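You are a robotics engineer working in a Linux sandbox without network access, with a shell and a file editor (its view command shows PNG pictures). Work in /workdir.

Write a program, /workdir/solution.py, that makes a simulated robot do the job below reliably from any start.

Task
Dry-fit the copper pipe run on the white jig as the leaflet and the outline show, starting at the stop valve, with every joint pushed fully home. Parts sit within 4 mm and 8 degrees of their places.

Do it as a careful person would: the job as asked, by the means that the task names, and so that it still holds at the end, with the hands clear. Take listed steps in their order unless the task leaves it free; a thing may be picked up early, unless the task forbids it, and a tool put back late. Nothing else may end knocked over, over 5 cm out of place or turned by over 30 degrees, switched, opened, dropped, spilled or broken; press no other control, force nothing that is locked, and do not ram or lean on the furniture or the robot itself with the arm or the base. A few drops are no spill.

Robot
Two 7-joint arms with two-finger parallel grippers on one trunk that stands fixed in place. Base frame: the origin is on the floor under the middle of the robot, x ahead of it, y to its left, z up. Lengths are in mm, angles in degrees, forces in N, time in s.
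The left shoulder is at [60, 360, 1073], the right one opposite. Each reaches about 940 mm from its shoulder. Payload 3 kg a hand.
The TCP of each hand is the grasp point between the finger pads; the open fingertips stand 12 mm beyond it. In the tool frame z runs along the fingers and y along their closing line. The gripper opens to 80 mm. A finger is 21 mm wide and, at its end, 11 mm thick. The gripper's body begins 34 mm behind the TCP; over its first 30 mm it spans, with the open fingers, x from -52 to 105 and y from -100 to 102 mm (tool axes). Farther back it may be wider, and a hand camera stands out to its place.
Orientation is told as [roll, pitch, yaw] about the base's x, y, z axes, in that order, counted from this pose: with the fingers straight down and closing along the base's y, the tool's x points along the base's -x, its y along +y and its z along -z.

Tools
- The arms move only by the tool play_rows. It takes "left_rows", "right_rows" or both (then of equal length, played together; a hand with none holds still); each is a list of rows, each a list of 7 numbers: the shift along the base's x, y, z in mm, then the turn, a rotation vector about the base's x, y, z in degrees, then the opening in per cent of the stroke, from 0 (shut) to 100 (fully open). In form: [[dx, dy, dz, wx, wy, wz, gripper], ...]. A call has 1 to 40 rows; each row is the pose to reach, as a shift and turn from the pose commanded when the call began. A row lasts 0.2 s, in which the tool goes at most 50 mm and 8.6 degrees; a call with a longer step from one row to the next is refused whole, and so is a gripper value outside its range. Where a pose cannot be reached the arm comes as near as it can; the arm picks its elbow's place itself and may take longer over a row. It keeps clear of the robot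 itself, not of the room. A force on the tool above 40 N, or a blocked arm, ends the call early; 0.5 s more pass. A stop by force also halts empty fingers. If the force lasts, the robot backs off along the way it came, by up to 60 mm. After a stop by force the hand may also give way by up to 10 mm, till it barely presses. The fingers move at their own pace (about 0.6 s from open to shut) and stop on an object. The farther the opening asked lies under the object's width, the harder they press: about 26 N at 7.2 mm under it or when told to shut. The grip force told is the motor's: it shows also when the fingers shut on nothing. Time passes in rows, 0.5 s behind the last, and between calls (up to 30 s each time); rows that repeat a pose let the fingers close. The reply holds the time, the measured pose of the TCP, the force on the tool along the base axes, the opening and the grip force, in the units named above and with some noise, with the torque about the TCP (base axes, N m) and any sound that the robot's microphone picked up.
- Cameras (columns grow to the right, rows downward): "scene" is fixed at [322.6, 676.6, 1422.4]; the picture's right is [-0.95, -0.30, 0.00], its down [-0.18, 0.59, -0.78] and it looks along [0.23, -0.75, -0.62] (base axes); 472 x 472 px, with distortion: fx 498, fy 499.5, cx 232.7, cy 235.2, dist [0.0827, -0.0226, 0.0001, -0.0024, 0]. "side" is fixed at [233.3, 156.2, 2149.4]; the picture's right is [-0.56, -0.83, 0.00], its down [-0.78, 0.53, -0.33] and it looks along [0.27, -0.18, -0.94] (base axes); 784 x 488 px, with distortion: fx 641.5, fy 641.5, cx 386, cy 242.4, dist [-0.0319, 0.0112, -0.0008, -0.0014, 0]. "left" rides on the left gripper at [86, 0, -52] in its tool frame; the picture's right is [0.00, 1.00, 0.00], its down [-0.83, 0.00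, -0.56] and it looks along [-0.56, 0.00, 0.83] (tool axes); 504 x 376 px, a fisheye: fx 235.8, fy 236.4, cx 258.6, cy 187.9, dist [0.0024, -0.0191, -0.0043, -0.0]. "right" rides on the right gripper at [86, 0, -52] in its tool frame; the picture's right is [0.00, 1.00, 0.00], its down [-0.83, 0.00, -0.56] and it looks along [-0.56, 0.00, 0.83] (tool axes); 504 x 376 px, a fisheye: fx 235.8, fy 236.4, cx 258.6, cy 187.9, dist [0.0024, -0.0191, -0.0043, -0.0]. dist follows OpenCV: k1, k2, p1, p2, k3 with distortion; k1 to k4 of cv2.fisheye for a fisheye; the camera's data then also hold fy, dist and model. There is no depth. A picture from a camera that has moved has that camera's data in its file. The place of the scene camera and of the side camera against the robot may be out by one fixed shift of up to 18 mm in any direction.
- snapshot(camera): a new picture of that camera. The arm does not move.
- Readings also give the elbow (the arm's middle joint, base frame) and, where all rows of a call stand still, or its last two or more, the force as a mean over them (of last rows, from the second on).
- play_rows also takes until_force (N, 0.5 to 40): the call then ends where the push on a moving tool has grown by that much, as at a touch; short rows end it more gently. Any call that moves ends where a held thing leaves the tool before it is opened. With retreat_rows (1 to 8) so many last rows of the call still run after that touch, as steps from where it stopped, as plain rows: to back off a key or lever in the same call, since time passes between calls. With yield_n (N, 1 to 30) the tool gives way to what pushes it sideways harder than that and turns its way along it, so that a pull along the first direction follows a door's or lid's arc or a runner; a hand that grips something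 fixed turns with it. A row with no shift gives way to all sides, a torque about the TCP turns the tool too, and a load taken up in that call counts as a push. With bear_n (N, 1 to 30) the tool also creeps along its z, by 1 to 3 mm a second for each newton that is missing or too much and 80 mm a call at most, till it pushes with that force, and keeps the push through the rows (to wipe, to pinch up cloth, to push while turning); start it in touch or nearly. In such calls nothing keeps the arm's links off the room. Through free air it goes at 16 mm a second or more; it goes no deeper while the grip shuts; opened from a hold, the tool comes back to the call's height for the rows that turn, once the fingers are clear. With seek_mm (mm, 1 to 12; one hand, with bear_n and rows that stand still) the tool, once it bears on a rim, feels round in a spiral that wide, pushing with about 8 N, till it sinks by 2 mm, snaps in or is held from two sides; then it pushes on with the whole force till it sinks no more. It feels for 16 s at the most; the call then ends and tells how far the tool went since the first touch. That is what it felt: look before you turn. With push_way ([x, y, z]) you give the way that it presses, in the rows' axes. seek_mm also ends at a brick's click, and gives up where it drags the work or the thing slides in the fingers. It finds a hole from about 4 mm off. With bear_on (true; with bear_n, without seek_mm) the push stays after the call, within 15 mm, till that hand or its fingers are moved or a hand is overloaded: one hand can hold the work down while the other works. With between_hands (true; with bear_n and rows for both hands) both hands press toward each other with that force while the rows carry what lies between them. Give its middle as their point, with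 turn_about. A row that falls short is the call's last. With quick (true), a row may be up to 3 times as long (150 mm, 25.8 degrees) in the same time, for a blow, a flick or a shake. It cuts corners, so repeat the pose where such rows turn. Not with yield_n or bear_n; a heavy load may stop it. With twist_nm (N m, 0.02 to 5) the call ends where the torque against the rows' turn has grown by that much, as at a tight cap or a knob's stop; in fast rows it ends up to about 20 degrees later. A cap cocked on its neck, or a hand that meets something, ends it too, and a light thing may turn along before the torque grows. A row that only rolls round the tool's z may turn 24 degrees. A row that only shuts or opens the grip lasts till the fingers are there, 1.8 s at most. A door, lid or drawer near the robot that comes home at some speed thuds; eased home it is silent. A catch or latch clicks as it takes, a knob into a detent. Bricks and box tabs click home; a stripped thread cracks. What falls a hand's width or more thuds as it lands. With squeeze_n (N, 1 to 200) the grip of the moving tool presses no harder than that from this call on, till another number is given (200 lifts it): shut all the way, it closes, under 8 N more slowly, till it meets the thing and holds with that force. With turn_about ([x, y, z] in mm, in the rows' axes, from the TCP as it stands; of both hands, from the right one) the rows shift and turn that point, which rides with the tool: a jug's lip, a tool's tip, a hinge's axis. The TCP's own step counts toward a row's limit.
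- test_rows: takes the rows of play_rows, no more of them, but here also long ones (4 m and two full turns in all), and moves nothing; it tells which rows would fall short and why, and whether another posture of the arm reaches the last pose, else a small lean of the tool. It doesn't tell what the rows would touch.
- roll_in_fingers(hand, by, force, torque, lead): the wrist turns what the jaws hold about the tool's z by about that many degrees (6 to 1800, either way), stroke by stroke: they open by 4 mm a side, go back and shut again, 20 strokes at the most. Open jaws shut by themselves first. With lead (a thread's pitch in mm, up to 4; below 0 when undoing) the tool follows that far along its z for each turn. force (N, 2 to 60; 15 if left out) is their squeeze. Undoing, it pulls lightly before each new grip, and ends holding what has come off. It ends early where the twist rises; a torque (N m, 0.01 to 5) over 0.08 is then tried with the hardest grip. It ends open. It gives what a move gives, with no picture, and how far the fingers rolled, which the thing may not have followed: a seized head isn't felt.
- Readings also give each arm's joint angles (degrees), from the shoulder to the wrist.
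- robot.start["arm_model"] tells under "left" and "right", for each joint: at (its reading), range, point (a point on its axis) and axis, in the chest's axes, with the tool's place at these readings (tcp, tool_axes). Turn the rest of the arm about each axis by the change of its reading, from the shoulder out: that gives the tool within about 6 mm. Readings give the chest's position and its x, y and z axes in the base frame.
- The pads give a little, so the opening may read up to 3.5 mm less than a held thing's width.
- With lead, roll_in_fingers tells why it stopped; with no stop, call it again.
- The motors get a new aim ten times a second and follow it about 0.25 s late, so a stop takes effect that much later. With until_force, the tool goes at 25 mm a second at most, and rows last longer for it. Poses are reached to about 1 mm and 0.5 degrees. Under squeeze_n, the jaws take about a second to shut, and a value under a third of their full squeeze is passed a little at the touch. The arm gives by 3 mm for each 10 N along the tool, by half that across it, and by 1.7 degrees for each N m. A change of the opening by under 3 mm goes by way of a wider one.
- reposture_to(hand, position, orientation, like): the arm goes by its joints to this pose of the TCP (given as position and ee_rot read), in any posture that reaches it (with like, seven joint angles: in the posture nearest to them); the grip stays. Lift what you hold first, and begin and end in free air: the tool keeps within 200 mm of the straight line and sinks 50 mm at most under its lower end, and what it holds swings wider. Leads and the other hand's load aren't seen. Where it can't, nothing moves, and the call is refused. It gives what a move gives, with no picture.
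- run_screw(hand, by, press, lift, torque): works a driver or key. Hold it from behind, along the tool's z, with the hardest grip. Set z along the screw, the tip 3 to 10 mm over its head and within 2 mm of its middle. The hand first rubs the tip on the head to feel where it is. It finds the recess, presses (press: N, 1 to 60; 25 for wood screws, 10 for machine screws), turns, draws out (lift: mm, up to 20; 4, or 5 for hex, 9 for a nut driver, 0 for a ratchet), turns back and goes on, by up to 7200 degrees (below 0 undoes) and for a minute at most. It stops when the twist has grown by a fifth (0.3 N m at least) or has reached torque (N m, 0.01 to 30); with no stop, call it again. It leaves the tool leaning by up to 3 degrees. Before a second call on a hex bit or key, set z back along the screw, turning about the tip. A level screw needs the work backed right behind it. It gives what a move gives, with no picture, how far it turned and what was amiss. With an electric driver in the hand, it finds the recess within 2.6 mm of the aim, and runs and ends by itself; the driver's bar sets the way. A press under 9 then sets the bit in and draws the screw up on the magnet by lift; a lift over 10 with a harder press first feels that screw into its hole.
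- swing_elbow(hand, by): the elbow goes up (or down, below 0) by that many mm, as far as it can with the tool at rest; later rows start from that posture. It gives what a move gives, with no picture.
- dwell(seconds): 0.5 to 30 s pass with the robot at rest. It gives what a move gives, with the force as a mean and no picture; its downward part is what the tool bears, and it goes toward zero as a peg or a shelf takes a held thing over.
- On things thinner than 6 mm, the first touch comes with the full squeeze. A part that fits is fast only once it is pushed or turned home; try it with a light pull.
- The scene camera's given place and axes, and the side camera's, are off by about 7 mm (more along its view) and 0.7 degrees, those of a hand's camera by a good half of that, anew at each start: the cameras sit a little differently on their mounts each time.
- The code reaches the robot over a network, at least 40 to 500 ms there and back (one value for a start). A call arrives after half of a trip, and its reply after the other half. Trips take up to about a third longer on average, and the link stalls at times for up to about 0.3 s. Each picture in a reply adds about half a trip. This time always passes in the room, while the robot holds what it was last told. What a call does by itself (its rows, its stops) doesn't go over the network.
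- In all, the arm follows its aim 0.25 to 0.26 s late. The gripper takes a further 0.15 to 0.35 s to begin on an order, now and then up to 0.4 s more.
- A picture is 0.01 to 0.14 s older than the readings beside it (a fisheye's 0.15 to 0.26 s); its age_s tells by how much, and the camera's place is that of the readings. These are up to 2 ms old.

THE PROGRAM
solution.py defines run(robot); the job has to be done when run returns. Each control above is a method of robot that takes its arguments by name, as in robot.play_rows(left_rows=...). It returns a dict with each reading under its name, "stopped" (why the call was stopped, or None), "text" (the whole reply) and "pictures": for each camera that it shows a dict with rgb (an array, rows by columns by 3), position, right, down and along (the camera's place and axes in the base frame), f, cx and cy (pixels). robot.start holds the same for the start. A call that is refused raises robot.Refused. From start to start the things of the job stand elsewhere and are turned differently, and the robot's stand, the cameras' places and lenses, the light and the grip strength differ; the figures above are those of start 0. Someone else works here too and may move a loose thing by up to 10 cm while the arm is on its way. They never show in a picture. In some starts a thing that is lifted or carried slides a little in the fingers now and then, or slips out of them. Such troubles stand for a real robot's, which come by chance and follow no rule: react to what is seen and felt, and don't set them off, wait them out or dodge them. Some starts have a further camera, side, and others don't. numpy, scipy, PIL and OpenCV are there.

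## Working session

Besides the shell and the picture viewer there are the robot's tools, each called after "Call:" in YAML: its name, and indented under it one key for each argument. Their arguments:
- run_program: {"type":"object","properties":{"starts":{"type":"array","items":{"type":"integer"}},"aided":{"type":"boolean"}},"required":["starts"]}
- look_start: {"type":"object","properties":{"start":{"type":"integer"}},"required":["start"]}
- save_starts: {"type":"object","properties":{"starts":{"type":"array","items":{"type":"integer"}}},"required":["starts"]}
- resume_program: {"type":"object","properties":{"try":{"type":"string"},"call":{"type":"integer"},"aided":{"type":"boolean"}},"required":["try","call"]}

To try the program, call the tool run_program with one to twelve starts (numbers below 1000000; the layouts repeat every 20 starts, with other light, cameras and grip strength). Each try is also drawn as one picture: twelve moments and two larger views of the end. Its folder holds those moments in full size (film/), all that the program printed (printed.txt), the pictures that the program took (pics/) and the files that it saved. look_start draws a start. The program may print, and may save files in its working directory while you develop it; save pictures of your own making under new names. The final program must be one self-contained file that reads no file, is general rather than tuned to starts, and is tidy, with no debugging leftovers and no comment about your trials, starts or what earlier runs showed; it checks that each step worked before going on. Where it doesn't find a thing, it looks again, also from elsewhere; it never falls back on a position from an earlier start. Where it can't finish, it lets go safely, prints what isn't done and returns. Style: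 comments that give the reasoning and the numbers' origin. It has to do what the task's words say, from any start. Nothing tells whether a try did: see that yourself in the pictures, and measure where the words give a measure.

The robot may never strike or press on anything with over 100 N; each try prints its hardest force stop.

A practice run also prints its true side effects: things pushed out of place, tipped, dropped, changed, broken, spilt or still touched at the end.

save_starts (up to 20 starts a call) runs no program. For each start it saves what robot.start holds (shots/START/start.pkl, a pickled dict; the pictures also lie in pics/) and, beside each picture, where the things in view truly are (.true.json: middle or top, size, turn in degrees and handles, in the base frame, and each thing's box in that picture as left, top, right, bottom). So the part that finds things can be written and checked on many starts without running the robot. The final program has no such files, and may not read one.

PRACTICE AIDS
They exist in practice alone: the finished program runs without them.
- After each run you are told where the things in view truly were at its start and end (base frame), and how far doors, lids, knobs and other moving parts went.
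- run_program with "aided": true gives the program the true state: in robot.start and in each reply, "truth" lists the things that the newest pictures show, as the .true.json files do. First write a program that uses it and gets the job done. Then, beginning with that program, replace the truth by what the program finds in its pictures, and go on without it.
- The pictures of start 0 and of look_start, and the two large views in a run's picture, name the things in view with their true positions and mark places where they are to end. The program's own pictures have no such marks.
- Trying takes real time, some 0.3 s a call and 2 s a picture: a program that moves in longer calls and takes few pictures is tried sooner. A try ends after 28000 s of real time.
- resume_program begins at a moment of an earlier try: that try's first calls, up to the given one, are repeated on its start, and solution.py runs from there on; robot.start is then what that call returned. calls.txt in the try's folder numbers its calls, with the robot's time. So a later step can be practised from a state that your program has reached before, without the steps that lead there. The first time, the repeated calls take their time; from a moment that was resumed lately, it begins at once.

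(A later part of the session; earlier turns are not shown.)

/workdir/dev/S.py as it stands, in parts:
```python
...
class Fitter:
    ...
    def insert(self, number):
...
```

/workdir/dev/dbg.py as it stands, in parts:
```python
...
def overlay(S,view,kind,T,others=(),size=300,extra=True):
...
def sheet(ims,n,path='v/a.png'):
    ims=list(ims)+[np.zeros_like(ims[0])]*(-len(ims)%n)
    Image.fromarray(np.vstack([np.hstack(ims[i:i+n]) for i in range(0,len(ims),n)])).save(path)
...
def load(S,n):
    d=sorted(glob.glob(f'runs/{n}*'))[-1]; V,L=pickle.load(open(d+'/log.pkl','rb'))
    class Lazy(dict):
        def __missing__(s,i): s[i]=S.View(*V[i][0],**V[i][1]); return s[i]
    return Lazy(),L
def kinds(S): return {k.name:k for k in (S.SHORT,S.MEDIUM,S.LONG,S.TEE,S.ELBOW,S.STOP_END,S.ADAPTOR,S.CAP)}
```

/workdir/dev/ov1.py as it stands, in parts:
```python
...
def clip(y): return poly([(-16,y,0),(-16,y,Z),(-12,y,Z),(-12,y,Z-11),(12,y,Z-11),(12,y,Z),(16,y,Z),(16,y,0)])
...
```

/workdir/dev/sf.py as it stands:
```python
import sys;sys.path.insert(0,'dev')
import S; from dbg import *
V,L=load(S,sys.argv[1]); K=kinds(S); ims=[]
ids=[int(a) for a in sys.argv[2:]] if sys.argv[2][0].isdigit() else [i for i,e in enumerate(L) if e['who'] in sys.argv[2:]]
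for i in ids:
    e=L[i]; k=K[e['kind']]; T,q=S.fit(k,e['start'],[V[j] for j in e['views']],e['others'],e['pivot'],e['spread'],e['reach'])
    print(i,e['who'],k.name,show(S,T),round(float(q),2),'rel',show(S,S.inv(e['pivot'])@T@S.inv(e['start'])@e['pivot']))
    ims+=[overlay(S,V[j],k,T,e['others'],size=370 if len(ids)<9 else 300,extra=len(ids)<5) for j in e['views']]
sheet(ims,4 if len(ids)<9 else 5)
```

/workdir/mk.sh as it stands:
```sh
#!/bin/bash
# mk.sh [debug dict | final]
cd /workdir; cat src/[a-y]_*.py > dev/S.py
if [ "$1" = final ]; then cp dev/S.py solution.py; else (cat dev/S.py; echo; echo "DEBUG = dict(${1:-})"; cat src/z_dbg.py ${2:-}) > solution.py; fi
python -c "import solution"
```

```bash
cd /workdir && ls runs | tail; ls runs/014*; cat runs/014_start4/printed.txt | cut -c1-220 | head -230
```

```text
007_start10
008_start10
009_start10
010_start0
011_start4
012_start4
013_start4
014_start0
014_start4
015_start4
runs/014_start0:
calls.txt
film
film.png
log.pkl
pics
printed.txt
solution.py

runs/014_start4:
calls.txt
film
film.png
log.pkl
pics
printed.txt
solution.py
cal [510.0, 106.0, 752.0, 0.0, 0.0, 0.0] [0, 0, 0, 0, 0, 0, 0, 0, 0, 1, 1, 1, 1, 1, 1, 1, 1]
112s survey_jig [10] ([512.5, 111.7, 751.8, 0.0, 0.0, -0.0], [([3.5, 1.7, 4.3, -0.0, 0.4, 0.1], [1.01, 1.0, 0.92]), ([-4.2, 1.0, -1.4, -0.3, -0.0, -0.4], [1.02, 1.0, 0.9])])
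132s take_stock [6] long p(598,-453,177;0.96) short (600,-403,177;0.98) short (596,-503,177;0.93) short (607,-253,-2;0.88) long p(605,-303,-2;0.86) medium(603,-353,-2;0.85) medium(610,-203,-3;0.80) elbow(483,-320,-91;0.8
132s survey_table [6] ([([50.0, -688.0, -12.0], [0.0, 1.0, 0.0]), ([207.0, -350.0, -12.0], [-0.94, -0.03, 0.34])], [2.5, -462.6, 2.0, 0.0, 0.0, 87.8], array([168., 154.]))
149s measure [1] ('medium pipe', [609.1, -202.7, 765.0, -0.0, -0.0, -2.6], np.float32(0.92), 2)
149s plan [2] (2, 'right', [-39.0, 0.0, 3.4, 0.0, -0.0, 0.0], 'at', [570.1, -200.9, 768.4, -0.0, -0.0, -2.6], 'relay', False)
   fit pick 3 0.98 [0.5, -0.4, -0.0, 0.0, 0.0, 0.1]
170s pick [0] 20.5
   hold 0.99 0.33 3.1 [-2.8, -0.3, 0.5, 0.0, -0.4, 0.6]
      stop 8 [21.31 -0.14 -0.41] [-0.1 -0.7  0.3]
   in [21.31 -0.14 -0.41] 0
204s insert [0] 2
   seen 2 0.9 [-0.52  0.55  0.02] [-0.   0.   0.5]
221s measure [1] ('tee', [405.2, -226.7, 768.3, 0.0, -0.0, -92.7], np.float32(0.85), 12)
221s plan [0] (3, 'right', [-0.0, 29.0, 3.4, 0.0, -0.0, 90.0], 'at', [434.2, -228.1, 771.7, -0.0, -0.0, -2.7], 'relay', False)
   fit pick 13 0.83 [-0.7, -0.2, -0.0, -0.0, -0.0, 0.2]
242s pick [0] 28.5
   hold 0.77 0.7 1.5 [1.2, 0.4, -0.3, -0.1, -0.7, 0.2]
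      stop 5 [-0.6  -0.46  0.56] [-0.7  0.5  0.1]
      stop 6 [-0.51 -0.35  0.4 ] [-0.5  0.2  0.2]
   blocked [-0.51 -0.35  0.4 ] 0.0 0.0
      stop 5 [-0.42 -0.76  0.68] [ 0.2 -1.  -5.9]
      stop 6 [-0.42 -0.76  0.58] [ 0.3 -1.6 -4.7]
   blocked [-0.42 -0.76  0.58] 0.0 -0.5
      stop 5 [-0.65 -0.29  0.55] [-0.4 -0.2 -0.3]
      stop 6 [-0.65  0.01  0.5 ] [-0.3 -1.   1.4]
   blocked [-0.65  0.01  0.5 ] 0.5 0.0
      stop 5 [-0.6  -0.64  0.4 ] [ 0.9 -1.5  0.2]
      stop 6 [-0.6  -0.66  0.4 ] [ 0.6 -1.7  0.4]
   blocked [-0.6  -0.66  0.4 ] -0.5 -0.5
      stop 5 [-0.6   0.55  0.55] [ 0.1 -0.4  0.4]
      stop 6 [3.8  1.05 0.35] [ 0.4 -0.2  0.6]
   blocked [3.8  1.05 0.35] 0.5 -0.5
      stop 5 [1.5  0.67 0.3 ] [-1.4  0.6 -0.4]
      stop 6 [1.8  1.04 0.4 ] [-1.5  0.6 -0. ]
   blocked [1.8  1.04 0.4 ] 0.0 -1.0
      stop 5 [-0.55 -1.49  0.5 ] [-0.4 -2.9  1.2]
      stop 6 [-0.55 -1.4   0.5 ] [-1.  -3.6  1.4]
   blocked [-0.55 -1.4   0.5 ] -0.5 -1.0
      stop 5 [-1.04 -0.2   0.66] [ 0.9 -1.4  0.3]
      stop 6 [0.61 0.56 0.62] [-0.4 -1.4  1.8]
   blocked [0.61 0.56 0.62] 0.5 -1.0
      stop 5 [-0.85 -1.39  0.6 ] [-0.4 -0.9  0.5]
      stop 6 [-0.8  -1.35  0.56] [-0.7 -1.7  1.8]
   blocked [-0.8  -1.35  0.56] -1.0 -0.5
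      stop 8 [19.21  1.08  0.76] [-3.4 -1.1  0.6]
   in [19.21  1.08  0.76] 0
375s insert [1] 3
   seen 3 0.64 [-1.13  0.28  0.06] [ 0.1 -0.  -0. ]
390s measure [1] ('medium pipe', [603.0, -353.1, 764.9, 0.0, -0.0, -2.6], np.float32(0.89), 22)
390s plan [1] (4, 'right', [-39.0, 0.0, 3.4, 0.0, -0.0, 0.0], 'at', [564.0, -351.3, 768.3, 0.0, -0.0, -2.6], 'relay', False)
   fit pick 23 0.99 [-0.1, 0.1, -0.0, 0.0, 0.0, 0.0]
413s pick [0] 20.5
   hold 1.0 0.74 2.5 [-2.0, -0.4, 1.1, -0.0, -0.7, 0.4]
   touched 0.87
      stop 5 [1.38 0.48 0.57] [-1.5 -0.8  0.3]
   in [23.16  0.29  0.16] 0
448s insert [0] 4
   seen 4 0.97 [ 1.34 -0.5   0.  ] [ 0.1 -0.  -0. ]
462s measure [1] ('tee', [488.0, -230.3, 768.3, 0.0, -0.0, -92.4], np.float32(0.84), 32)
462s plan [0] (5, 'right', [-0.0, 29.0, 3.4, 0.0, -0.0, 90.0], 'at', [517.0, -231.5, 771.7, -0.0, -0.0, -2.4], 'relay', False)
   fit pick 33 0.88 [-0.8, 0.1, -0.0, -0.0, -0.0, 0.0]
478s pick [0] 28.6
   hold 0.75 0.7 1.4 [0.8, 0.4, -0.5, -0.1, 0.5, -0.2]
      stop 8 [20.17 -0.3   0.19] [-0.2 -1.7 -0.3]
   in [20.17 -0.3   0.19] 0
506s insert [1] 5
   seen 5 0.87 [-0.12 -0.71  0.18] [ 0.  -0.2  0.1]
524s measure [1] ('short pipe', [606.8, -252.9, 764.9, -0.0, -0.0, -2.6], np.float32(0.81), 42)
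524s plan [2] (6, 'right', [-29.0, 0.0, 8.0, 0.0, -0.0, 0.0], 'at', [577.9, -251.6, 772.9, -0.0, -0.0, -2.6], 'relay', False)
   fit pick 43 0.96 [0.7, 0.0, -0.0, 0.0, 0.0, 0.0]
542s pick [0] 20.2
   hold 1.0 1.0 2.7 [-2.0, -0.2, 1.1, -0.0, -0.9, 0.3]
      stop 5 [ 1.84  0.7  -0.59] [ 0.1 -0.1  0.4]
      stop 6 [ 3.84  0.59 -0.69] [-0.2 -0.3  0.7]
   blocked [ 3.84  0.59 -0.69] 0.0 0.0
      stop 8 [20.97  0.52 -0.36] [ 3.6 -0.6 -1.4]
   in [20.95  0.42 -0.48] 0
585s insert [0] 6
   seen 6 0.93 [ 0.14 -0.56  0.  ] [ 0.1  0.  -0.2]
597s measure [1] ('elbow', [400.7, -316.3, 768.3, -0.0, 0.0, -92.2], np.float32(0.82), 52)
597s plan [0] (7, 'right', [-0.0, 29.0, 3.4, 0.0, -0.0, 90.0], 'at', [429.7, -317.4, 771.7, 0.0, 0.0, -2.2], 'relay', False)
   fit pick 53 0.85 [-0.5, 0.2, -0.0, -0.0, -0.0, -0.2]
612s pick [0] 28.4
   hold 0.76 0.7 1.5 [0.7, 0.1, -0.9, -1.3, -0.4, -0.8]
      stop 8 [19.94  0.46 -0.42] [-0.3 -2.4 -0.3]
   in [19.94  0.46 -0.42] 0
646s insert [0] 7
   seen 7 0.76 [-1.45 -0.48  0.07] [-0.  -0.   0.3]
659s measure [0] ('long pipe', [605.1, -303.5, 765.0, -0.0, 0.0, -2.5], np.float32(0.89), 62)
659s plan [0] (8, 'right', [27.0, 0.0, 3.4, 0.0, -0.0, 0.0], 'at', [632.0, -304.6, 768.4, -0.0, 0.0, -2.5], 'relay', False)
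   fit pick 63 0.98 [-0.5, 0.7, 0.0, 0.0, -0.0, -0.1]
683s pick [0] 20.3
   hold 0.72 0.45 0.9 [0.2, 0.5, -0.1, -0.0, -0.1, 0.2]
      stop 8 [19.42 -0.19 -0.11] [-1.3 -0.3  0.2]
   in [19.42 -0.19 -0.11] 0
714s insert [1] 8
   seen 8 0.96 [ 0.53 -0.67  0.  ] [-0.  -0.1  0.2]
729s measure [2] ('stop end', [486.7, -413.8, 768.3, -0.0, 0.0, 176.0], np.float32(0.77), 79)
729s plan [1] (9, 'right', [-7.0, -0.0, 5.0, 0.0, -0.0, 180.0], 'at', [493.7, -414.3, 773.3, 0.0, -0.0, -4.0], 'relay', False)
   fit pick 80 0.79 [-0.9, -0.2, -0.0, -0.0, -0.0, 0.7]
step 9: the fingers met something beside the stop end
754s take_stock [6] long p(599,-453,-3;0.95) short (601,-403,177;0.94) short (596,-504,177;0.93) elbow(484,-320,-92;0.80) thread(404,-476,-5;0.65) stop e(487,-414,87;0.60) adapto(414,-410,178;0.59) stop e(484,-478,-179;0
   seen 8 0.95 [ 0.52 -0.81 -0.  ] [-0.  -0.1 -0. ]
777s measure [2] ('stop end', [486.6, -412.4, 768.3, -0.0, 0.0, 175.6], np.float32(0.8), 92)
777s plan [1] (9, 'right', [-7.0, -0.0, 6.5, 0.0, -0.0, 180.0], 'at', [493.5, -413.0, 774.8, 0.0, -0.0, -4.4], 'relay', False)
   fit pick 93 0.8 [-1.1, 0.1, -0.0, -0.0, 0.0, 0.7]
step 9: the fingers met something beside the stop end
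804s take_stock [7] long p(598,-453,177;0.97) short (596,-504,177;0.94) short (601,-403,177;0.94) elbow(484,-320,-92;0.81) thread(403,-476,174;0.75) stop e(484,-479,-178;0.64) stop e(487,-413,-90;0.63) adapto(414,-410,17
   seen 8 0.96 [ 0.09 -0.7  -0.  ] [ 0.  -0.1 -0. ]
827s measure [2] ('stop end', [486.4, -412.0, 768.3, -0.0, 0.0, 177.8], np.float32(0.78), 105)
827s plan [2] (9, 'right', [-7.0, 0.0, 5.0, 0.0, -0.0, 0.0], 'at', [493.4, -412.3, 773.3, -0.0, 0.0, 177.8], 'relay', False)
   fit pick 106 0.73 [-0.8, 0.7, -0.0, 0.0, 0.0, 0.8]
step 9: the fingers met something beside the stop end
860s take_stock [6] short (601,-403,-2;0.90) long p(599,-453,-3;0.85) short (597,-503,177;0.86) elbow(484,-319,-91;0.79) stop e(487,-413,-95;0.72) thread(404,-476,-4;0.68) adapto(414,-411,179;0.58) stop e(484,-479,-176;0
   seen 8 0.86 [-0.53 -0.29 -0.01] [-0.  -0.1  0.4]
883s measure [1] ('stop end', [486.9, -412.9, 768.3, 0.0, 0.0, 179.4], np.float32(0.74), 118)
883s plan [1] (9, 'right', [-7.0, 0.0, 8.0, 0.0, -0.0, 0.0], 'at', [493.9, -412.9, 776.3, 0.0, 0.0, 179.4], 'relay', False)
   fit pick 119 0.79 [-0.0, -0.1, -0.0, 0.0, 0.0, -1.9]
step 9: the fingers met something beside the stop end
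908s take_stock [6] long p(599,-453,-3;0.91) short (601,-403,-2;0.90) elbow(484,-320,-91;0.81) short (597,-503,177;0.75) stop e(487,-413,-91;0.72) thread(404,-476,-2;0.60) adapto(414,-410,177;0.56) stop e(484,-479,6;0.52
   seen 8 0.9 [-0.57 -0.34 -0.01] [-0.  -0.1  0.4]
930s measure [2] ('stop end', [486.7, -412.4, 768.3, -0.0, 0.0, -179.3], np.float32(0.78), 131)
930s plan [1] (9, 'right', [-7.0, -0.0, 8.0, 0.0, -0.0, 180.0], 'at', [493.7, -411.2, 776.2, -8.0, -0.0, 0.7], 'relay', False)
   fit pick 132 0.74 [-0.4, -0.3, 0.0, -0.0, -0.0, -0.3]
step 9: the fingers met something beside the stop end
960s take_stock [6] long p(599,-453,-3;0.96) short (596,-504,177;0.94) short (601,-403,177;0.90) elbow(484,-319,-92;0.81) thread(404,-476,174;0.70) stop e(486,-413,-93;0.63) stop e(484,-478,-178;0.57) adapto(414,-410,177
   seen 8 0.94 [ 0.63 -0.63  0.  ] [-0.  -0.1  0.1]
983s measure [2] ('stop end', [486.2, -412.0, 768.3, 0.0, 0.0, 178.7], np.float32(0.76), 144)
983s plan [1] (9, 'right', [-7.0, -0.0, 5.0, 0.0, -0.0, 180.0], 'at', [493.2, -412.1, 773.3, -0.0, -0.0, -1.3], 'relay', False)
   fit pick 145 0.76 [-1.0, 0.1, -0.0, -0.0, 0.0, 2.1]
1002s pick [0] 27.4
   hold 0.76 0.62 1.1 [-0.1, 0.5, -0.4, 0.0, 1.7, -0.5]
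      stop 5 [2.28 0.5  0.11] [ 0.2  0.1 -0.2]
      stop 8 [17.49  0.08  0.04] [-0.3 -0.9  0.1]
   in [20.18  0.06 -0.19] 0
1046s insert [0] 9
   seen 9 0.76 [-1.9   0.49  0.06] [0.  0.  0.5]
1061s measure [1] ('short pipe', [601.2, -403.5, 765.0, -0.0, 0.0, 177.3], np.float32(0.85), 154)
1061s plan [0] (10, 'right', [-29.0, -0.0, 3.4, 0.0, -0.0, 180.0], 'at', [630.2, -404.8, 768.4, 0.0, -0.0, -2.7], 'relay', False)
   fit pick 155 1.0 [0.9, -0.7, -0.0, -0.0, -0.0, 0.1]
1083s pick [0] 20.7
   hold 0.92 0.36 1.4 [0.5, 0.5, 0.3, -0.0, -0.4, 0.4]
      stop 8 [21.99  0.25  0.23] [ 1.6  0.3 -0. ]
   in [21.99  0.25  0.23] 0
1116s insert [1] 10
   seen 10 0.96 [ 3.38 -0.   -0.01] [ 0.   0.1 -1. ]
1129s measure [1] ('elbow', [483.8, -319.5, 768.4, 0.0, -0.0, -92.4], np.float32(0.91), 164)
1129s plan [0] (11, 'right', [-0.0, 29.0, 3.4, 0.0, -0.0, 90.0], 'at', [512.8, -320.7, 771.8, -0.0, -0.0, -2.4], 'relay', False)
   fit pick 165 0.86 [-0.1, 0.1, -0.0, -0.0, -0.0, 0.2]
1145s pick [0] 28.6
   hold 0.44 0.17 6.3 [0.8, 0.4, 1.1, 3.5, 6.6, 2.0]
step 11: the elbow has shifted in the fingers
1180s take_stock [1] long p(599,-453,-3;0.96) short (596,-504,177;0.94) thread(404,-476,174;0.70) stop e(484,-478,-178;0.57) adapto(414,-410,177;0.46) elbow(421,-5,-3;0.60)
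   seen 10 0.99 [ 3.07  0.36 -0.01] [-0.   0.1 -0.8]
1192s measure [1] ('elbow', [421.1, -4.2, 762.9, 7.8, -9.3, -4.3], np.float32(0.83), 173)
1192s plan [2] (11, 'right', [-0.0, 29.0, 5.0, 0.0, -0.0, 90.0], 'at', [421.8, 23.9, 771.7, -9.4, -7.7, 87.0], 'relay', False)
   fit pick 174 0.94 [0.2, -0.6, -0.0, -0.0, 0.0, -0.4]
1210s pick [0] 28.4
   hold 0.43 0.42 8.8 [-0.2, 0.4, -0.1, -2.5, 11.7, 2.9]
step 11: the elbow has shifted in the fingers
1242s take_stock [1] long p(599,-453,-3;0.96) short (596,-504,177;0.94) thread(404,-476,174;0.70) stop e(484,-478,-178;0.57) adapto(414,-410,177;0.46) elbow(418,-6,-2;0.66)
   seen 10 0.98 [ 3.47  0.48 -0.01] [-0.   0.  -0.8]
1254s measure [1] ('elbow', [418.2, -3.8, 760.8, 16.0, -16.8, -7.0], np.float32(0.77), 182)
1254s plan [2] (11, 'right', [29.0, 0.9, 6.4, -8.0, 0.0, 0.0], 'at', [443.8, -7.9, 775.4, 8.0, -16.8, -7.0], 'relay', False)
   fit pick 183 0.95 [-0.2, 0.2, -0.0, 0.0, 0.0, -1.0]
1273s pick [0] 28.8
   hold 0.8 0.73 1.4 [-0.5, 0.2, 0.9, 1.0, 3.0, 0.1]
      stop 8 [19.88  0.42 -0.07] [1.6 0.3 0. ]
   in [19.88  0.42 -0.07] 0
1309s insert [1] 11
   seen 11 0.81 [-0.04  1.38  0.02] [-0.1 -0.  -0.4]
1325s measure [1] ('long pipe', [598.3, -453.3, 765.0, 0.0, -0.0, -2.5], np.float32(0.93), 192)
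1325s plan [2] (12, 'right', [49.0, 0.0, 3.4, 0.0, -0.0, 0.0], 'at', [647.2, -455.5, 768.5, 0.0, -0.0, -2.5], 'relay', False)
   fit pick 193 1.0 [-0.6, 0.8, 0.0, -0.0, 0.0, -0.1]
1349s pick [0] 20.6
   hold 0.88 0.75 1.5 [-1.3, -0.1, 0.4, -0.0, 0.4, -0.2]
      stop 5 [5.19 0.7  0.7 ] [-1.2  0.  -0.2]
   in [16.19  0.6   0.8 ] 3
1385s insert [1] 12
   seen 12 0.89 [-1.33 -1.35  0.  ] [-0.   0.  -0.1]
   pressed 12 True -8.7
   seen 12 0.84 [-1.5   1.59 -0.01] [-0.  -0.  -0.4]
1427s measure [1] ('stop end', [484.4, -480.4, 768.7, 1.8, 5.3, 177.6], np.float32(0.8), 211)
1427s plan [2] (13, 'right', [-0.0, 0.0, 5.0, 0.0, -0.0, -90.0], 'at', [484.0, -478.9, 773.5, -5.6, 16.7, 86.0], 'relay', [422.4, -1.3, 771.3, 0.0, -0.0, 90.0])
   fit pick 212 0.79 [-0.1, -0.9, -0.0, 0.0, -0.0, -0.6]
1446s pick [0] 24.1
1471s measure [2] ('stop end', [425.9, -4.6, 766.9, -14.8, -13.5, -178.3], np.float32(0.36), 220)
1471s plan [1] (13, 'right', [-7.0, -0.0, 3.4, 0.0, -0.0, 180.0], 'at', [433.5, -4.4, 768.5, -0.2, 13.5, 1.7], 'relay', False)
   fit pick 221 0.94 [-0.7, -1.2, -0.0, -0.0, -0.0, 1.1]
1493s pick [0] 27.4
   hold 0.94 0.69 3.8 [-3.1, -0.4, 1.9, -0.0, 0.6, -0.2]
      stop 8 [10.09 -0.74  0.31] [-0.8  0.8 -0.1]
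      stop 10 [10.58 -1.04  0.38] [-0.5  2.7 -0.4]
   in [10.58 -1.04  0.38] 0
1528s insert [0] 13
   seen 13 0.8 [ 0.79 -7.92  0.08] [-0.  -0.  -1.8]
   pressed 13 True -2.1
   seen 13 0.84 [0.28 0.51 0.09] [-0.  -0.  -0.2]
1572s measure [0] ('short pipe', [595.9, -503.1, 764.9, 0.0, 0.0, 177.4], np.float32(0.89), 233)
1572s plan [1] (14, 'right', [-0.0, -0.0, 5.0, 0.0, -0.0, 90.0], 'at', [596.0, -502.4, 769.8, 0.0, -8.0, -92.6], 'relay', [422.4, -1.3, 767.8, 0.0, -0.0, 90.0])
   fit pick 234 0.83 [-0.4, -0.6, 0.0, -0.0, -0.0, 0.1]
1600s pick [0] 74.9
1630s measure [1] ('short pipe', [423.3, -8.3, 763.2, -8.2, -0.2, 0.7], np.float32(0.94), 235)
1630s plan [2] (14, 'right', [29.0, 0.0, 3.4, 0.0, -0.0, 0.0], 'at', [452.3, -7.9, 766.7, -0.2, -0.2, 0.7], 'relay', False)
   fit pick 236 1.0 [0.1, 0.6, -0.0, 0.0, 0.0, -0.2]
1654s pick [0] 20.1
   hold 0.94 0.95 1.3 [1.2, 0.1, -0.4, -0.0, -0.3, -0.1]
      stop 5 [-0.54  0.05 -0.23] [-1.4  0.1  0.4]
      stop 6 [-0.34 -0.03 -0.43] [-2.1  0.4  0. ]
   blocked [-0.34 -0.03 -0.43] 0.0 0.0
      stop 5 [-0.54 -0.15  0.47] [-1.6 -0.5  0. ]
      stop 6 [-0.44 -0.35  0.07] [-2.1 -0.5 -0. ]
   blocked [-0.44 -0.35  0.07] 0.0 0.5
      stop 5 [-0.65  0.42  0.46] [-1.7  2.  -0.8]
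      stop 6 [-0.45  0.3   0.26] [-3.4  0.9 -0.2]
   blocked [-0.45  0.3   0.26] 0.5 0.25
      stop 5 [-0.24  0.07  0.76] [-1.7  0.1  0.4]
      stop 6 [-0.24  0.07  0.56] [-2.2 -0.1  0.4]
   blocked [-0.24  0.07  0.56] 0.0 1.0
      stop 5 [-0.56 -0.25 -1.88] [-0.3  0.4  0.8]
      stop 6 [-0.56 -0.3  -1.88] [-1.  -0.4  1.6]
   blocked [-0.56 -0.3  -1.88] 0.75 -0.75
      stop 5 [-0.65 -0.05 -1.06] [-1.1  0.4 -0.1]
      stop 6 [-0.55 -0.19 -1.36] [-1.5  0.6  1.4]
   blocked [-0.55 -0.19 -1.36] 0.25 -1.25
      stop 5 [-0.55  0.02 -0.24] [-1.2 -0.  -0. ]
      stop 6 [-0.55  0.08 -0.34] [-2.5 -2.1  1.1]
   blocked [-0.55  0.1  -0.36] 1.0 -0.25
      stop 5 [-0.36 -1.65 -1.49] [-1.5 -0.   0.2]
```

```bash
cd /workdir && ./mk.sh && python dev/sf.py 014_start4 check_hold | head -100; nproc; free -g
```

```text
4 check_hold medium pipe [448.76, 153.63, 810.66, -0.0, -0.01, 89.11] 0.99 rel [-2.73, -0.24, 0.63, -0.0, -0.21, 0.59]
5 check_hold medium pipe [448.77, 153.84, 810.55, -0.05, -0.1, 89.11] 0.99 rel [-2.95, -0.25, 0.8, 0.05, 8.7, 0.6]
6 check_hold medium pipe [448.75, 153.37, 810.8, 0.04, 0.11, 89.11] 0.99 rel [-2.48, -0.24, 0.42, -0.05, -9.09, 0.6]
7 check_hold medium pipe [448.12, 151.46, 811.65, -0.0, 0.14, 89.69] 0.64 rel [-0.57, -0.01, -0.45, -0.0, -0.06, 0.01]
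14 check_hold tee [479.75, 88.77, 810.11, 0.29, 0.14, 90.09] 0.76 rel [1.06, 0.38, -0.05, -0.05, -0.49, 0.21]
15 check_hold tee [479.75, 88.77, 810.1, 0.38, 0.13, 90.08] 0.76 rel [1.07, 0.37, -0.09, -0.04, 8.42, 0.21]
16 check_hold tee [479.73, 88.77, 810.1, 0.2, 0.15, 90.09] 0.76 rel [1.04, 0.37, -0.0, -0.05, -9.4, 0.21]
17 check_hold tee [479.28, 89.16, 809.8, 0.17, 0.22, 90.16] 0.69 rel [0.59, 0.01, 0.31, -0.12, -0.37, 0.14]
24 check_hold medium pipe [450.74, 29.59, 811.85, 0.3, -0.29, 89.53] 1.0 rel [-2.18, -0.35, 1.44, -0.0, -0.59, 0.36]
25 check_hold medium pipe [450.75, 29.78, 811.75, 0.27, -0.38, 89.54] 1.0 rel [-2.37, -0.35, 1.59, 0.03, 8.32, 0.36]
26 check_hold medium pipe [450.74, 29.38, 811.95, 0.33, -0.2, 89.54] 1.0 rel [-1.98, -0.35, 1.27, -0.03, -9.5, 0.36]
27 check_hold medium pipe [450.17, 27.62, 813.08, 0.3, 0.32, 89.89] 0.73 rel [-0.23, -0.01, -0.2, 0.0, 0.02, 0.01]
34 check_hold tee [547.77, -33.23, 812.22, -0.84, 0.39, -89.39] 0.72 rel [0.68, 0.47, -0.19, 0.01, 0.54, -0.21]
35 check_hold tee [547.78, -33.25, 812.24, -0.8, 0.49, -89.34] 0.73 rel [0.68, 0.46, -0.22, -0.09, 9.5, -0.27]
36 check_hold tee [547.77, -33.23, 812.23, -0.9, 0.41, -89.38] 0.71 rel [0.68, 0.47, -0.16, -0.01, -8.39, -0.22]
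37 check_hold tee [548.26, -33.59, 811.7, -0.3, 0.34, -89.58] 0.72 rel [0.22, 0.0, 0.05, 0.06, -0.0, -0.02]
44 check_hold short pipe [448.89, -81.58, 810.99, -0.1, -0.18, 90.18] 1.0 rel [-2.21, -0.18, 1.38, -0.0, -0.78, 0.32]
45 check_hold short pipe [448.89, -81.3, 810.81, -0.13, -0.34, 90.18] 1.0 rel [-2.47, -0.18, 1.64, 0.02, 8.06, 0.33]
46 check_hold short pipe [448.88, -81.86, 811.18, -0.08, -0.0, 90.18] 1.0 rel [-1.95, -0.17, 1.11, -0.03, -9.6, 0.33]
47 check_hold short pipe [448.57, -83.56, 812.25, -0.1, 0.53, 90.49] 1.0 rel [-0.31, -0.01, -0.22, -0.0, -0.07, 0.01]
54 check_hold elbow [448.16, -133.8, 812.85, -0.68, 1.55, 91.79] 0.76 rel [0.54, 0.13, -0.6, -1.34, -0.22, -0.81]
55 check_hold elbow [448.09, -133.7, 812.52, 0.05, 1.02, 91.98] 0.74 rel [0.52, 0.15, -0.64, -0.81, 8.06, -1.11]
56 check_hold elbow [448.18, -133.83, 812.96, -0.96, 1.78, 91.78] 0.75 rel [0.54, 0.15, -0.56, -1.59, -8.94, -0.56]
57 check_hold elbow [447.83, -133.98, 812.45, -0.83, 0.26, 91.04] 0.74 rel [0.19, -0.0, -0.13, -0.06, -0.07, -0.05]
64 check_hold long pipe [355.71, 75.95, 812.54, 0.5, 0.61, 0.49] 0.69 rel [0.15, 0.55, 0.16, -0.0, -0.09, 0.21]
65 check_hold long pipe [355.71, 75.95, 812.54, 0.48, 0.59, 0.5] 0.7 rel [0.15, 0.56, 0.15, 0.02, 8.88, 0.21]
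66 check_hold long pipe [355.72, 75.94, 812.53, 0.52, 0.65, 0.47] 0.7 rel [0.14, 0.53, 0.18, -0.02, -9.06, 0.23]
67 check_hold long pipe [355.65, 75.34, 811.84, 0.5, -0.3, 0.66] 0.45 rel [0.26, 0.02, 0.42, -0.0, -1.0, 0.03]
146 check_hold stop end [370.66, 111.23, 810.96, -0.31, -1.71, 0.76] 0.71 rel [-0.19, 0.53, -0.14, -0.0, 1.21, -0.35]
147 check_hold stop end [370.52, 111.25, 810.84, -0.34, -0.61, 0.86] 0.75 rel [-0.23, 0.53, -0.16, -0.04, 9.11, -0.46]
148 check_hold stop end [370.74, 111.25, 811.06, -0.29, -2.62, 0.7] 0.76 rel [-0.18, 0.52, -0.13, 0.02, -6.87, -0.29]
149 check_hold stop end [370.57, 111.71, 810.76, -0.3, -0.52, 0.36] 0.67 rel [-0.18, 0.0, -0.1, 0.0, 0.02, 0.04]
156 check_hold short pipe [620.79, -11.01, 809.71, -0.4, -0.11, -179.87] 0.91 rel [0.39, 0.53, 0.55, -0.0, -0.39, 0.37]
157 check_hold short pipe [620.81, -11.0, 809.7, -0.37, -0.08, -179.88] 0.93 rel [0.38, 0.54, 0.55, 0.03, 8.58, 0.38]
158 check_hold short pipe [620.79, -11.0, 809.73, -0.43, -0.17, -179.87] 0.91 rel [0.39, 0.53, 0.56, -0.03, -9.33, 0.38]
159 check_hold short pipe [620.68, -11.71, 809.86, -0.4, -0.02, -179.52] 0.34 rel [0.52, 0.02, 0.36, -0.0, -0.48, 0.02]
166 check_hold elbow [634.1, 21.88, 815.59, -9.91, 0.82, 88.0] 0.43 rel [0.46, 0.32, 1.75, -0.74, 9.81, 2.18]
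167 check_hold elbow [634.4, 22.28, 814.12, -6.44, -3.53, 88.87] 0.44 rel [0.7, 0.35, 1.45, 3.76, 15.31, 2.43]
168 check_hold elbow [634.26, 21.84, 816.0, -10.59, 1.21, 87.88] 0.44 rel [0.64, 0.33, 1.69, -1.11, 1.49, 2.39]
169 check_hold elbow [633.29, 23.37, 812.48, -0.31, 0.03, 90.34] 0.16 rel [-0.23, 0.0, -0.02, 0.07, 0.21, -0.04]
175 check_hold elbow [632.13, 22.44, 811.94, -9.73, -1.53, 91.57] 0.42 rel [-1.33, 0.74, 4.33, 1.86, 9.33, -0.66]
176 check_hold elbow [632.23, 21.81, 813.03, -7.1, -1.82, 90.0] 0.35 rel [-1.19, 0.6, 1.89, 2.19, 15.69, 1.21]
177 check_hold elbow [633.0, 20.63, 817.42, -12.24, 2.84, 87.13] 0.44 rel [-0.37, 0.35, 0.14, -2.56, 2.82, 3.33]
178 check_hold elbow [632.88, 22.67, 811.78, -0.61, 0.28, 90.59] 0.39 rel [-0.17, 0.0, -0.17, 0.02, 0.21, 0.01]
184 check_hold elbow [633.62, -11.28, 812.3, -0.67, 3.35, 89.84] 0.79 rel [-0.65, 0.14, 1.17, 0.96, 3.0, 0.16]
185 check_hold elbow [633.58, -11.28, 812.15, -0.36, 2.9, 89.75] 0.78 rel [-0.62, 0.08, 1.09, 0.67, 11.56, 0.41]
186 check_hold elbow [633.62, -11.27, 812.4, -1.02, 3.48, 89.87] 0.8 rel [-0.68, 0.19, 1.13, 1.31, -5.88, -0.09]
187 check_hold elbow [633.68, -11.54, 812.19, 0.39, 0.71, 90.26] 0.72 rel [-0.14, 0.0, -0.07, -0.09, 0.33, 0.1]
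194 check_hold long pipe [578.4, 115.1, 812.27, 0.0, 0.58, 90.77] 0.88 rel [-1.33, -0.06, 0.62, -0.0, 0.48, -0.17]
195 check_hold long pipe [578.4, 115.25, 812.25, 0.01, 0.61, 90.77] 0.89 rel [-1.48, -0.05, 0.67, -0.01, 9.51, -0.17]
196 check_hold long pipe [578.4, 115.09, 812.27, -0.01, 0.6, 90.77] 0.88 rel [-1.32, -0.05, 0.64, 0.01, -8.5, -0.17]
197 check_hold long pipe [578.28, 113.77, 812.43, 0.0, 0.03, 90.65] 0.77 rel [0.03, -0.03, -0.01, 0.0, -0.07, -0.05]
222 check_hold stop end [615.85, 131.53, 808.92, -15.1, -1.08, -89.02] 0.94 rel [-3.3, -0.38, 2.19, -0.0, 0.78, -0.18]
223 check_hold stop end [615.87, 132.28, 808.14, -15.13, 4.53, -88.56] 0.94 rel [-3.7, -0.37, 2.3, -0.02, 4.17, -0.65]
224 check_hold stop end [615.83, 130.6, 809.86, -15.11, -6.02, -89.57] 0.94 rel [-2.62, -0.42, 1.87, -0.01, -3.29, 0.38]
225 check_hold stop end [615.49, 128.6, 811.02, -15.1, -0.33, -89.17] 0.69 rel [-0.32, -0.0, 0.01, -0.0, 0.03, -0.03]
237 check_hold short pipe [408.18, -113.12, 811.98, -8.0, 0.26, -179.25] 0.94 rel [1.06, 0.11, -0.14, 0.0, -0.14, -0.15]
238 check_hold short pipe [408.17, -113.12, 811.97, -7.99, 0.23, -179.25] 0.94 rel [1.06, 0.11, -0.15, -0.01, 8.83, -0.15]
239 check_hold short pipe [408.18, -113.12, 811.99, -8.01, 0.3, -179.25] 0.94 rel [1.07, 0.11, -0.14, 0.01, -9.1, -0.15]
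240 check_hold short pipe [407.96, -113.08, 811.74, -8.0, 0.29, -179.39] 0.96 rel [0.84, -0.0, 0.11, 0.0, -0.11, -0.01]
247 check_hold short pipe [408.67, -117.41, 810.33, -0.0, 0.52, 0.7] 0.93 rel [0.3, 0.16, 0.41, -0.0, -0.62, 0.4]
248 check_hold short pipe [408.66, -117.41, 810.31, 0.03, 0.57, 0.7] 0.93 rel [0.29, 0.17, 0.4, 0.03, 8.33, 0.41]
249 check_hold short pipe [408.67, -117.41, 810.35, -0.03, 0.46, 0.7] 0.93 rel [0.3, 0.16, 0.42, -0.03, -9.56, 0.41]
250 check_hold short pipe [408.71, -117.07, 810.79, 0.0, 0.01, 1.07] 0.53 rel [0.31, 0.02, 0.21, -0.0, -0.11, 0.03]
267 check_hold adaptor [403.51, -113.79, 810.77, 0.1, -5.91, 1.07] 0.6 rel [-0.82, 0.06, 2.05, -0.0, 5.31, -0.08]
268 check_hold adaptor [403.53, -113.78, 810.83, 0.09, -5.65, 1.04] 0.58 rel [-0.79, 0.04, 1.91, -0.01, 14.05, -0.05]
269 check_hold adaptor [403.41, -113.88, 809.49, 0.1, -10.15, 1.37] 0.63 rel [-1.11, 0.25, 4.81, -0.0, 0.55, -0.38]
270 check_hold adaptor [403.63, -113.76, 811.28, 0.1, -0.88, 0.99] 0.33 rel [-0.34, 0.0, -0.18, 0.0, 0.28, 0.01]
294 check_hold thread cap [373.38, -149.27, 798.04, 0.3, -4.18, -2.0] 0.41 rel [-15.17, -0.38, 13.19, -0.14, -4.79, 3.29]
295 check_hold thread cap [371.07, -149.23, 798.88, 0.47, -25.29, -0.53] 0.85 rel [-11.9, -0.34, 13.59, -0.25, -16.9, 1.69]
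296 check_hold thread cap [359.82, -148.94, 811.0, 0.2, 8.16, 2.4] 0.57 rel [-2.23, 0.12, -0.15, 0.01, -1.43, -1.08]
297 check_hold thread cap [358.53, -149.12, 811.5, 0.2, 0.5, 1.3] 0.51 rel [-0.45, 0.0, -0.33, 0.0, -0.1, -0.0]
2
               total        used        free      shared  buff/cache   available
Mem:               3           0           3           0           0           3
Swap:              0           0           0
```

```bash
cd /workdir && cat > dev/h1.py <<'EOF'
import sys;sys.path.insert(0,'dev')
import S; from dbg import *
V,L=load(S,'014_start4'); K=kinds(S); ims=[]
ids=[7,17,27,37,47,57,67,149,159,169,178,187,197,225,240,250,270,297]
for i in ids:
    e=L[i]; k=K[e['kind']]
    ims+=[overlay(S,V[e['views'][0]],k,e['start'],e['others'],size=300,extra=False)]
sheet(ims,6)
EOF
python dev/h1.py
```

```text
(no output)
```

View /workdir/v/a.png

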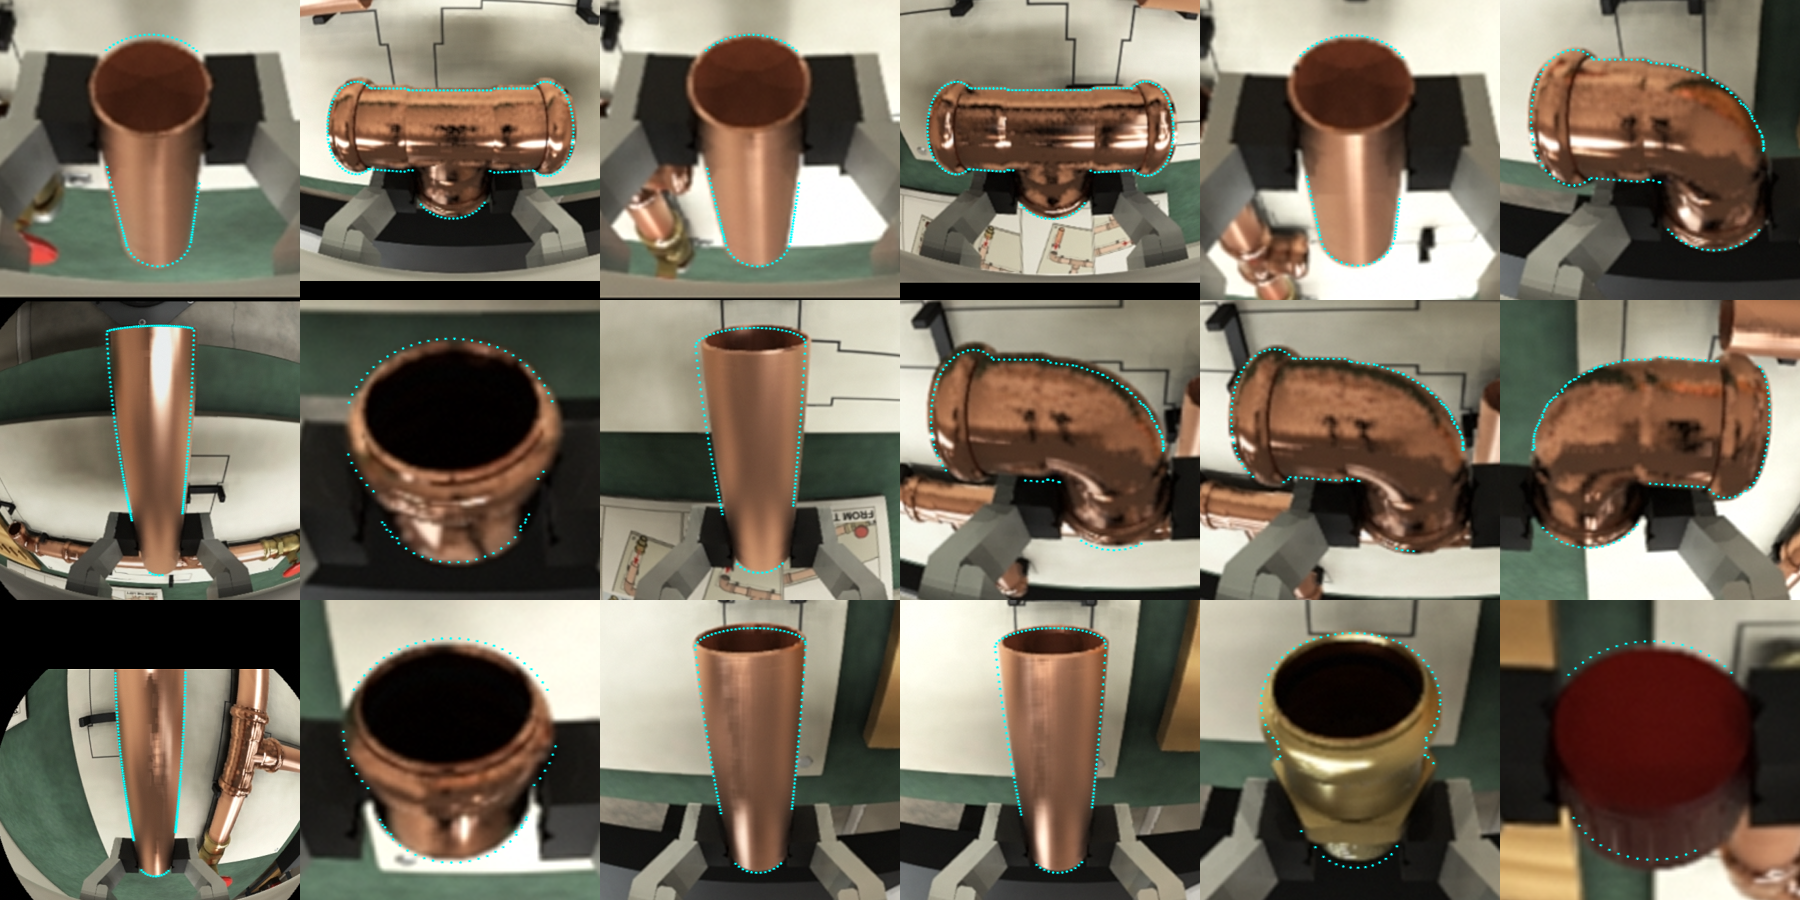

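```bash
cd /workdir && cat runs/014_start4/printed.txt | cut -c1-200 | grep -v "stop [56] " | sed -n '195,290p'
```

```text
   blocked [-0.36  0.41  1.31] 0.75 1.0
   blocked [-0.65 -0.18 -1.66] 0.75 -1.25
   blocked [-0.16 -1.11  1.22] -0.5 1.5
   blocked [-0.64  0.55  0.97] 1.25 0.25
   blocked [-0.46 -0.28 -2.08] 1.25 -0.75
step 14: the short pipe didn't find the joint
1854s take_stock [1] thread(404,-476,174;0.70) adapto(414,-410,177;0.46)
   seen 7 0.86 [-2.97  0.53  0.06] [-0.  -0.1  5.1]
1862s take_stock [2] adapto(414,-410,177;0.60)
1867s take_stock [1] adapto(414,-410,177;0.60)
1876s take_stock [1] adapto(414,-410,177;0.60) short (424,3,0;0.61)
1888s measure [1] ('short pipe', [423.7, 2.7, 762.8, -0.0, 0.0, -0.1], np.float32(0.93), 245)
1888s plan [5] (14, 'right', [-29.0, -0.0, 3.4, 0.0, -0.0, 180.0], 'at', [394.7, 2.7, 766.3, 0.0, -0.0, 179.9], 'relay', False)
   fit pick 246 0.93 [0.0, -0.0, -0.0, -0.0, -0.0, -0.1]
1910s pick [0] 20.2
   hold 0.93 0.54 1.2 [0.5, 0.2, 0.1, -0.0, -0.6, 0.4]
   touched 1.9
   blocked [-0.42  0.76  0.65] 0.0 0.0
   blocked [-0.04  0.73  0.1 ] 0.0 -0.5
   blocked [-0.15  0.63  0.67] -0.25 0.5
   in [15.94  1.04 -0.45] 3
1973s insert [1] 14
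   seen 14 0.94 [ 2.73 -2.33 -0.01] [ 0.  -0.   0.5]
   pressed 14 True -9.5
   seen 14 0.89 [-0.28 -2.41  0.  ] [ 0.  -0.   0.6]
2006s measure [1] ('adaptor', [413.6, -411.2, 768.2, 0.0, -0.0, 177.0], np.float32(0.73), 265)
2006s plan [0] (15, 'right', [-19.5, -0.0, 5.0, 0.0, -0.0, 180.0], 'at', [433.1, -412.2, 773.2, -0.0, 0.0, -3.0], 'relay', False)
   fit pick 266 0.68 [0.6, -0.8, -0.0, -0.0, -0.0, 0.7]
2024s pick [0] 19.3
   hold 0.65 0.33 5.4 [-0.9, 0.2, 4.6, -0.0, 9.7, -0.3]
      stop 8 [17.65 -0.52 -0.78] [-1.8 -0.3 -3.2]
      stop 10 [17.5  -0.16 -1.89] [-1.5 -0.8 -3.1]
   in [17.45 -0.16 -1.88] 0
2068s insert [1] 15
   seen 15 0.78 [-0.11  0.14  0.07] [-0.   0.  -0.8]
2090s take_stock [1] thread(404,-475,175;0.69)
2112s measure [1] ('thread cap', [404.1, -476.8, 766.8, 0.0, -0.0, -3.8], np.float32(0.93), 282)
2112s plan [1] (16, 'right', [-0.0, 0.0, 6.5, 0.0, -0.0, -90.0], 'at', [404.1, -476.8, 773.3, 0.0, 0.0, -93.8], 'relay', [422.4, -1.3, 771.3, 0.0, -0.0, 90.0])
   fit pick 283 0.76 [0.2, 0.8, 0.0, -0.0, 0.0, 1.0]
2138s pick [0] 17.7
2170s measure [2] ('thread cap', [422.6, -1.8, 764.9, -0.0, 0.0, -178.5], np.float32(0.95), 292)
2170s plan [1] (16, 'right', [-2.5, 0.0, 3.4, 0.0, -0.0, 0.0], 'at', [425.1, -1.7, 768.3, -0.0, 0.0, -178.5], 'relay', False)
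   fit pick 293 1.0 [-0.3, -0.6, 0.0, -0.0, 0.0, -0.5]
2194s pick [0] 25.5
   hold 0.85 0.49 24.2 [-11.9, -0.4, 13.4, -0.3, -25.7, 1.8]
      stop 8 [ 8.68 -0.48 -0.59] [-1.   0.1  0.4]
      stop 10 [ 8.85 -0.38 -0.23] [-1.2  0.1  0.4]
   in [ 8.85 -0.38 -0.23] 0
2230s insert [0] 16
   seen 16 0.96 [12.32 -0.95 -0.03] [0.  0.  0.1]
step 16: the thread cap isn't in its joint
2237s take_stock [1] thread(396,-114,1;0.58)
   seen 15 0.69 [ 1.05 -0.19  0.07] [-0.   0.  -0.8]
step 15: no fingertip gets behind the adaptor
2244s take_stock [1] thread(399,-114,81;0.63)
   seen 14 1.0 [-0.46 -2.37 -0.01] [-0.  0. -0.]
   seen 15 0.67 [1.18 0.31 0.07] [-0.   0.  -0.6]
step 15: no fingertip gets behind the adaptor
2255s take_stock [1] thread(396,-114,2;0.58)
   seen 14 0.96 [-0.4  -2.29 -0.01] [-0.  0.  0.]
   seen 15 0.71 [0.98 0.19 0.07] [-0.   0.  -0.7]
step 15: no fingertip gets behind the adaptor
2266s take_stock [1] thread(399,-114,84;0.58)
   seen 14 1.0 [-0.45 -2.61 -0.01] [-0.  0. -0.]
   seen 15 0.67 [1.13 0.5  0.07] [-0.  -0.  -0.7]
step 15: no fingertip gets behind the adaptor
2276s take_stock [1] thread(399,-114,82;0.63)
   seen 14 0.98 [-0.47 -2.27 -0.01] [-0.   0.   0.1]
   seen 15 0.66 [1.26 0.06 0.07] [-0.   0.  -0.4]
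step 15: no fingertip gets behind the adaptor
2287s take_stock [1] thread(399,-114,83;0.58)
   seen 14 1.0 [-0.44 -2.45 -0.02] [-0.   0.   0.1]
   seen 15 0.68 [1.22 0.3  0.07] [-0.  0. -1.]
step 15: no fingertip gets behind the adaptor
Trouble('no fingertip gets behind the adaptor') [('run', 1508), ('assemble', 1486), ('seat', 1449), ('press', 1411)]
time: 2294.1
left_position: [379.9, 559.4, 1031.3]
left_ee_rot: [0.0, 0.0, -0.1]
left_force: [0.1, 0.6, 0.7]
left_mean force: [-0.13, -0.11, -0.08]
left_ft_torque: [-0.02, 0.01, -0.01]
left_width: 80.0
left_finger_force: 0.0
left_joint angles: [-11.2, -29.2, -20.3, 152.3, -11.8, 55.9, -22.5]
left_elbow: [-33.1, 371.3, 1386.5]
right_position: [499.8, -71.4, 886.3]
right_ee_rot: [-0.2, 0.7, 31.4]
right_force: [0.5, -0.3, 0.3]
right_mean force: [-0.03, -0.12, -0.13]
right_ft_torque: [-0.03, 0.0, 0.
```

```bash
cd /workdir && cp -r src src_bak1 && cat > dev/h2.py <<'EOF'
import sys;sys.path.insert(0,'dev')
import S; from dbg import *
V,L=load(S,'014_start4'); K=kinds(S); ims=[]
for i in [297,293,282,270,169,225]:
    e=L[i]; k=K[e['kind']]; v=V[e['views'][0]]
    r,g,b=np.log(cv2.GaussianBlur(v.rgb,(0,0),.6)+6).transpose(2,0,1); red,yel=r-g,g-b
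    a=overlay(S,v,k,e['start'],e['others'],size=300)
    v.maps[k.colour]=np.float32(np.clip((red-1.5*yel-.1)/.2,0,1)*np.clip((red-.2)/.1,0,1)*np.clip((r-3.2)/.4,0,1))
    b=overlay(S,v,k,e['start'],e['others'],size=300)[300:]
    ims.append(np.vstack([a,b]))
sheet(ims,6)
EOF
python dev/h2.py
```

```text
(no output)
```

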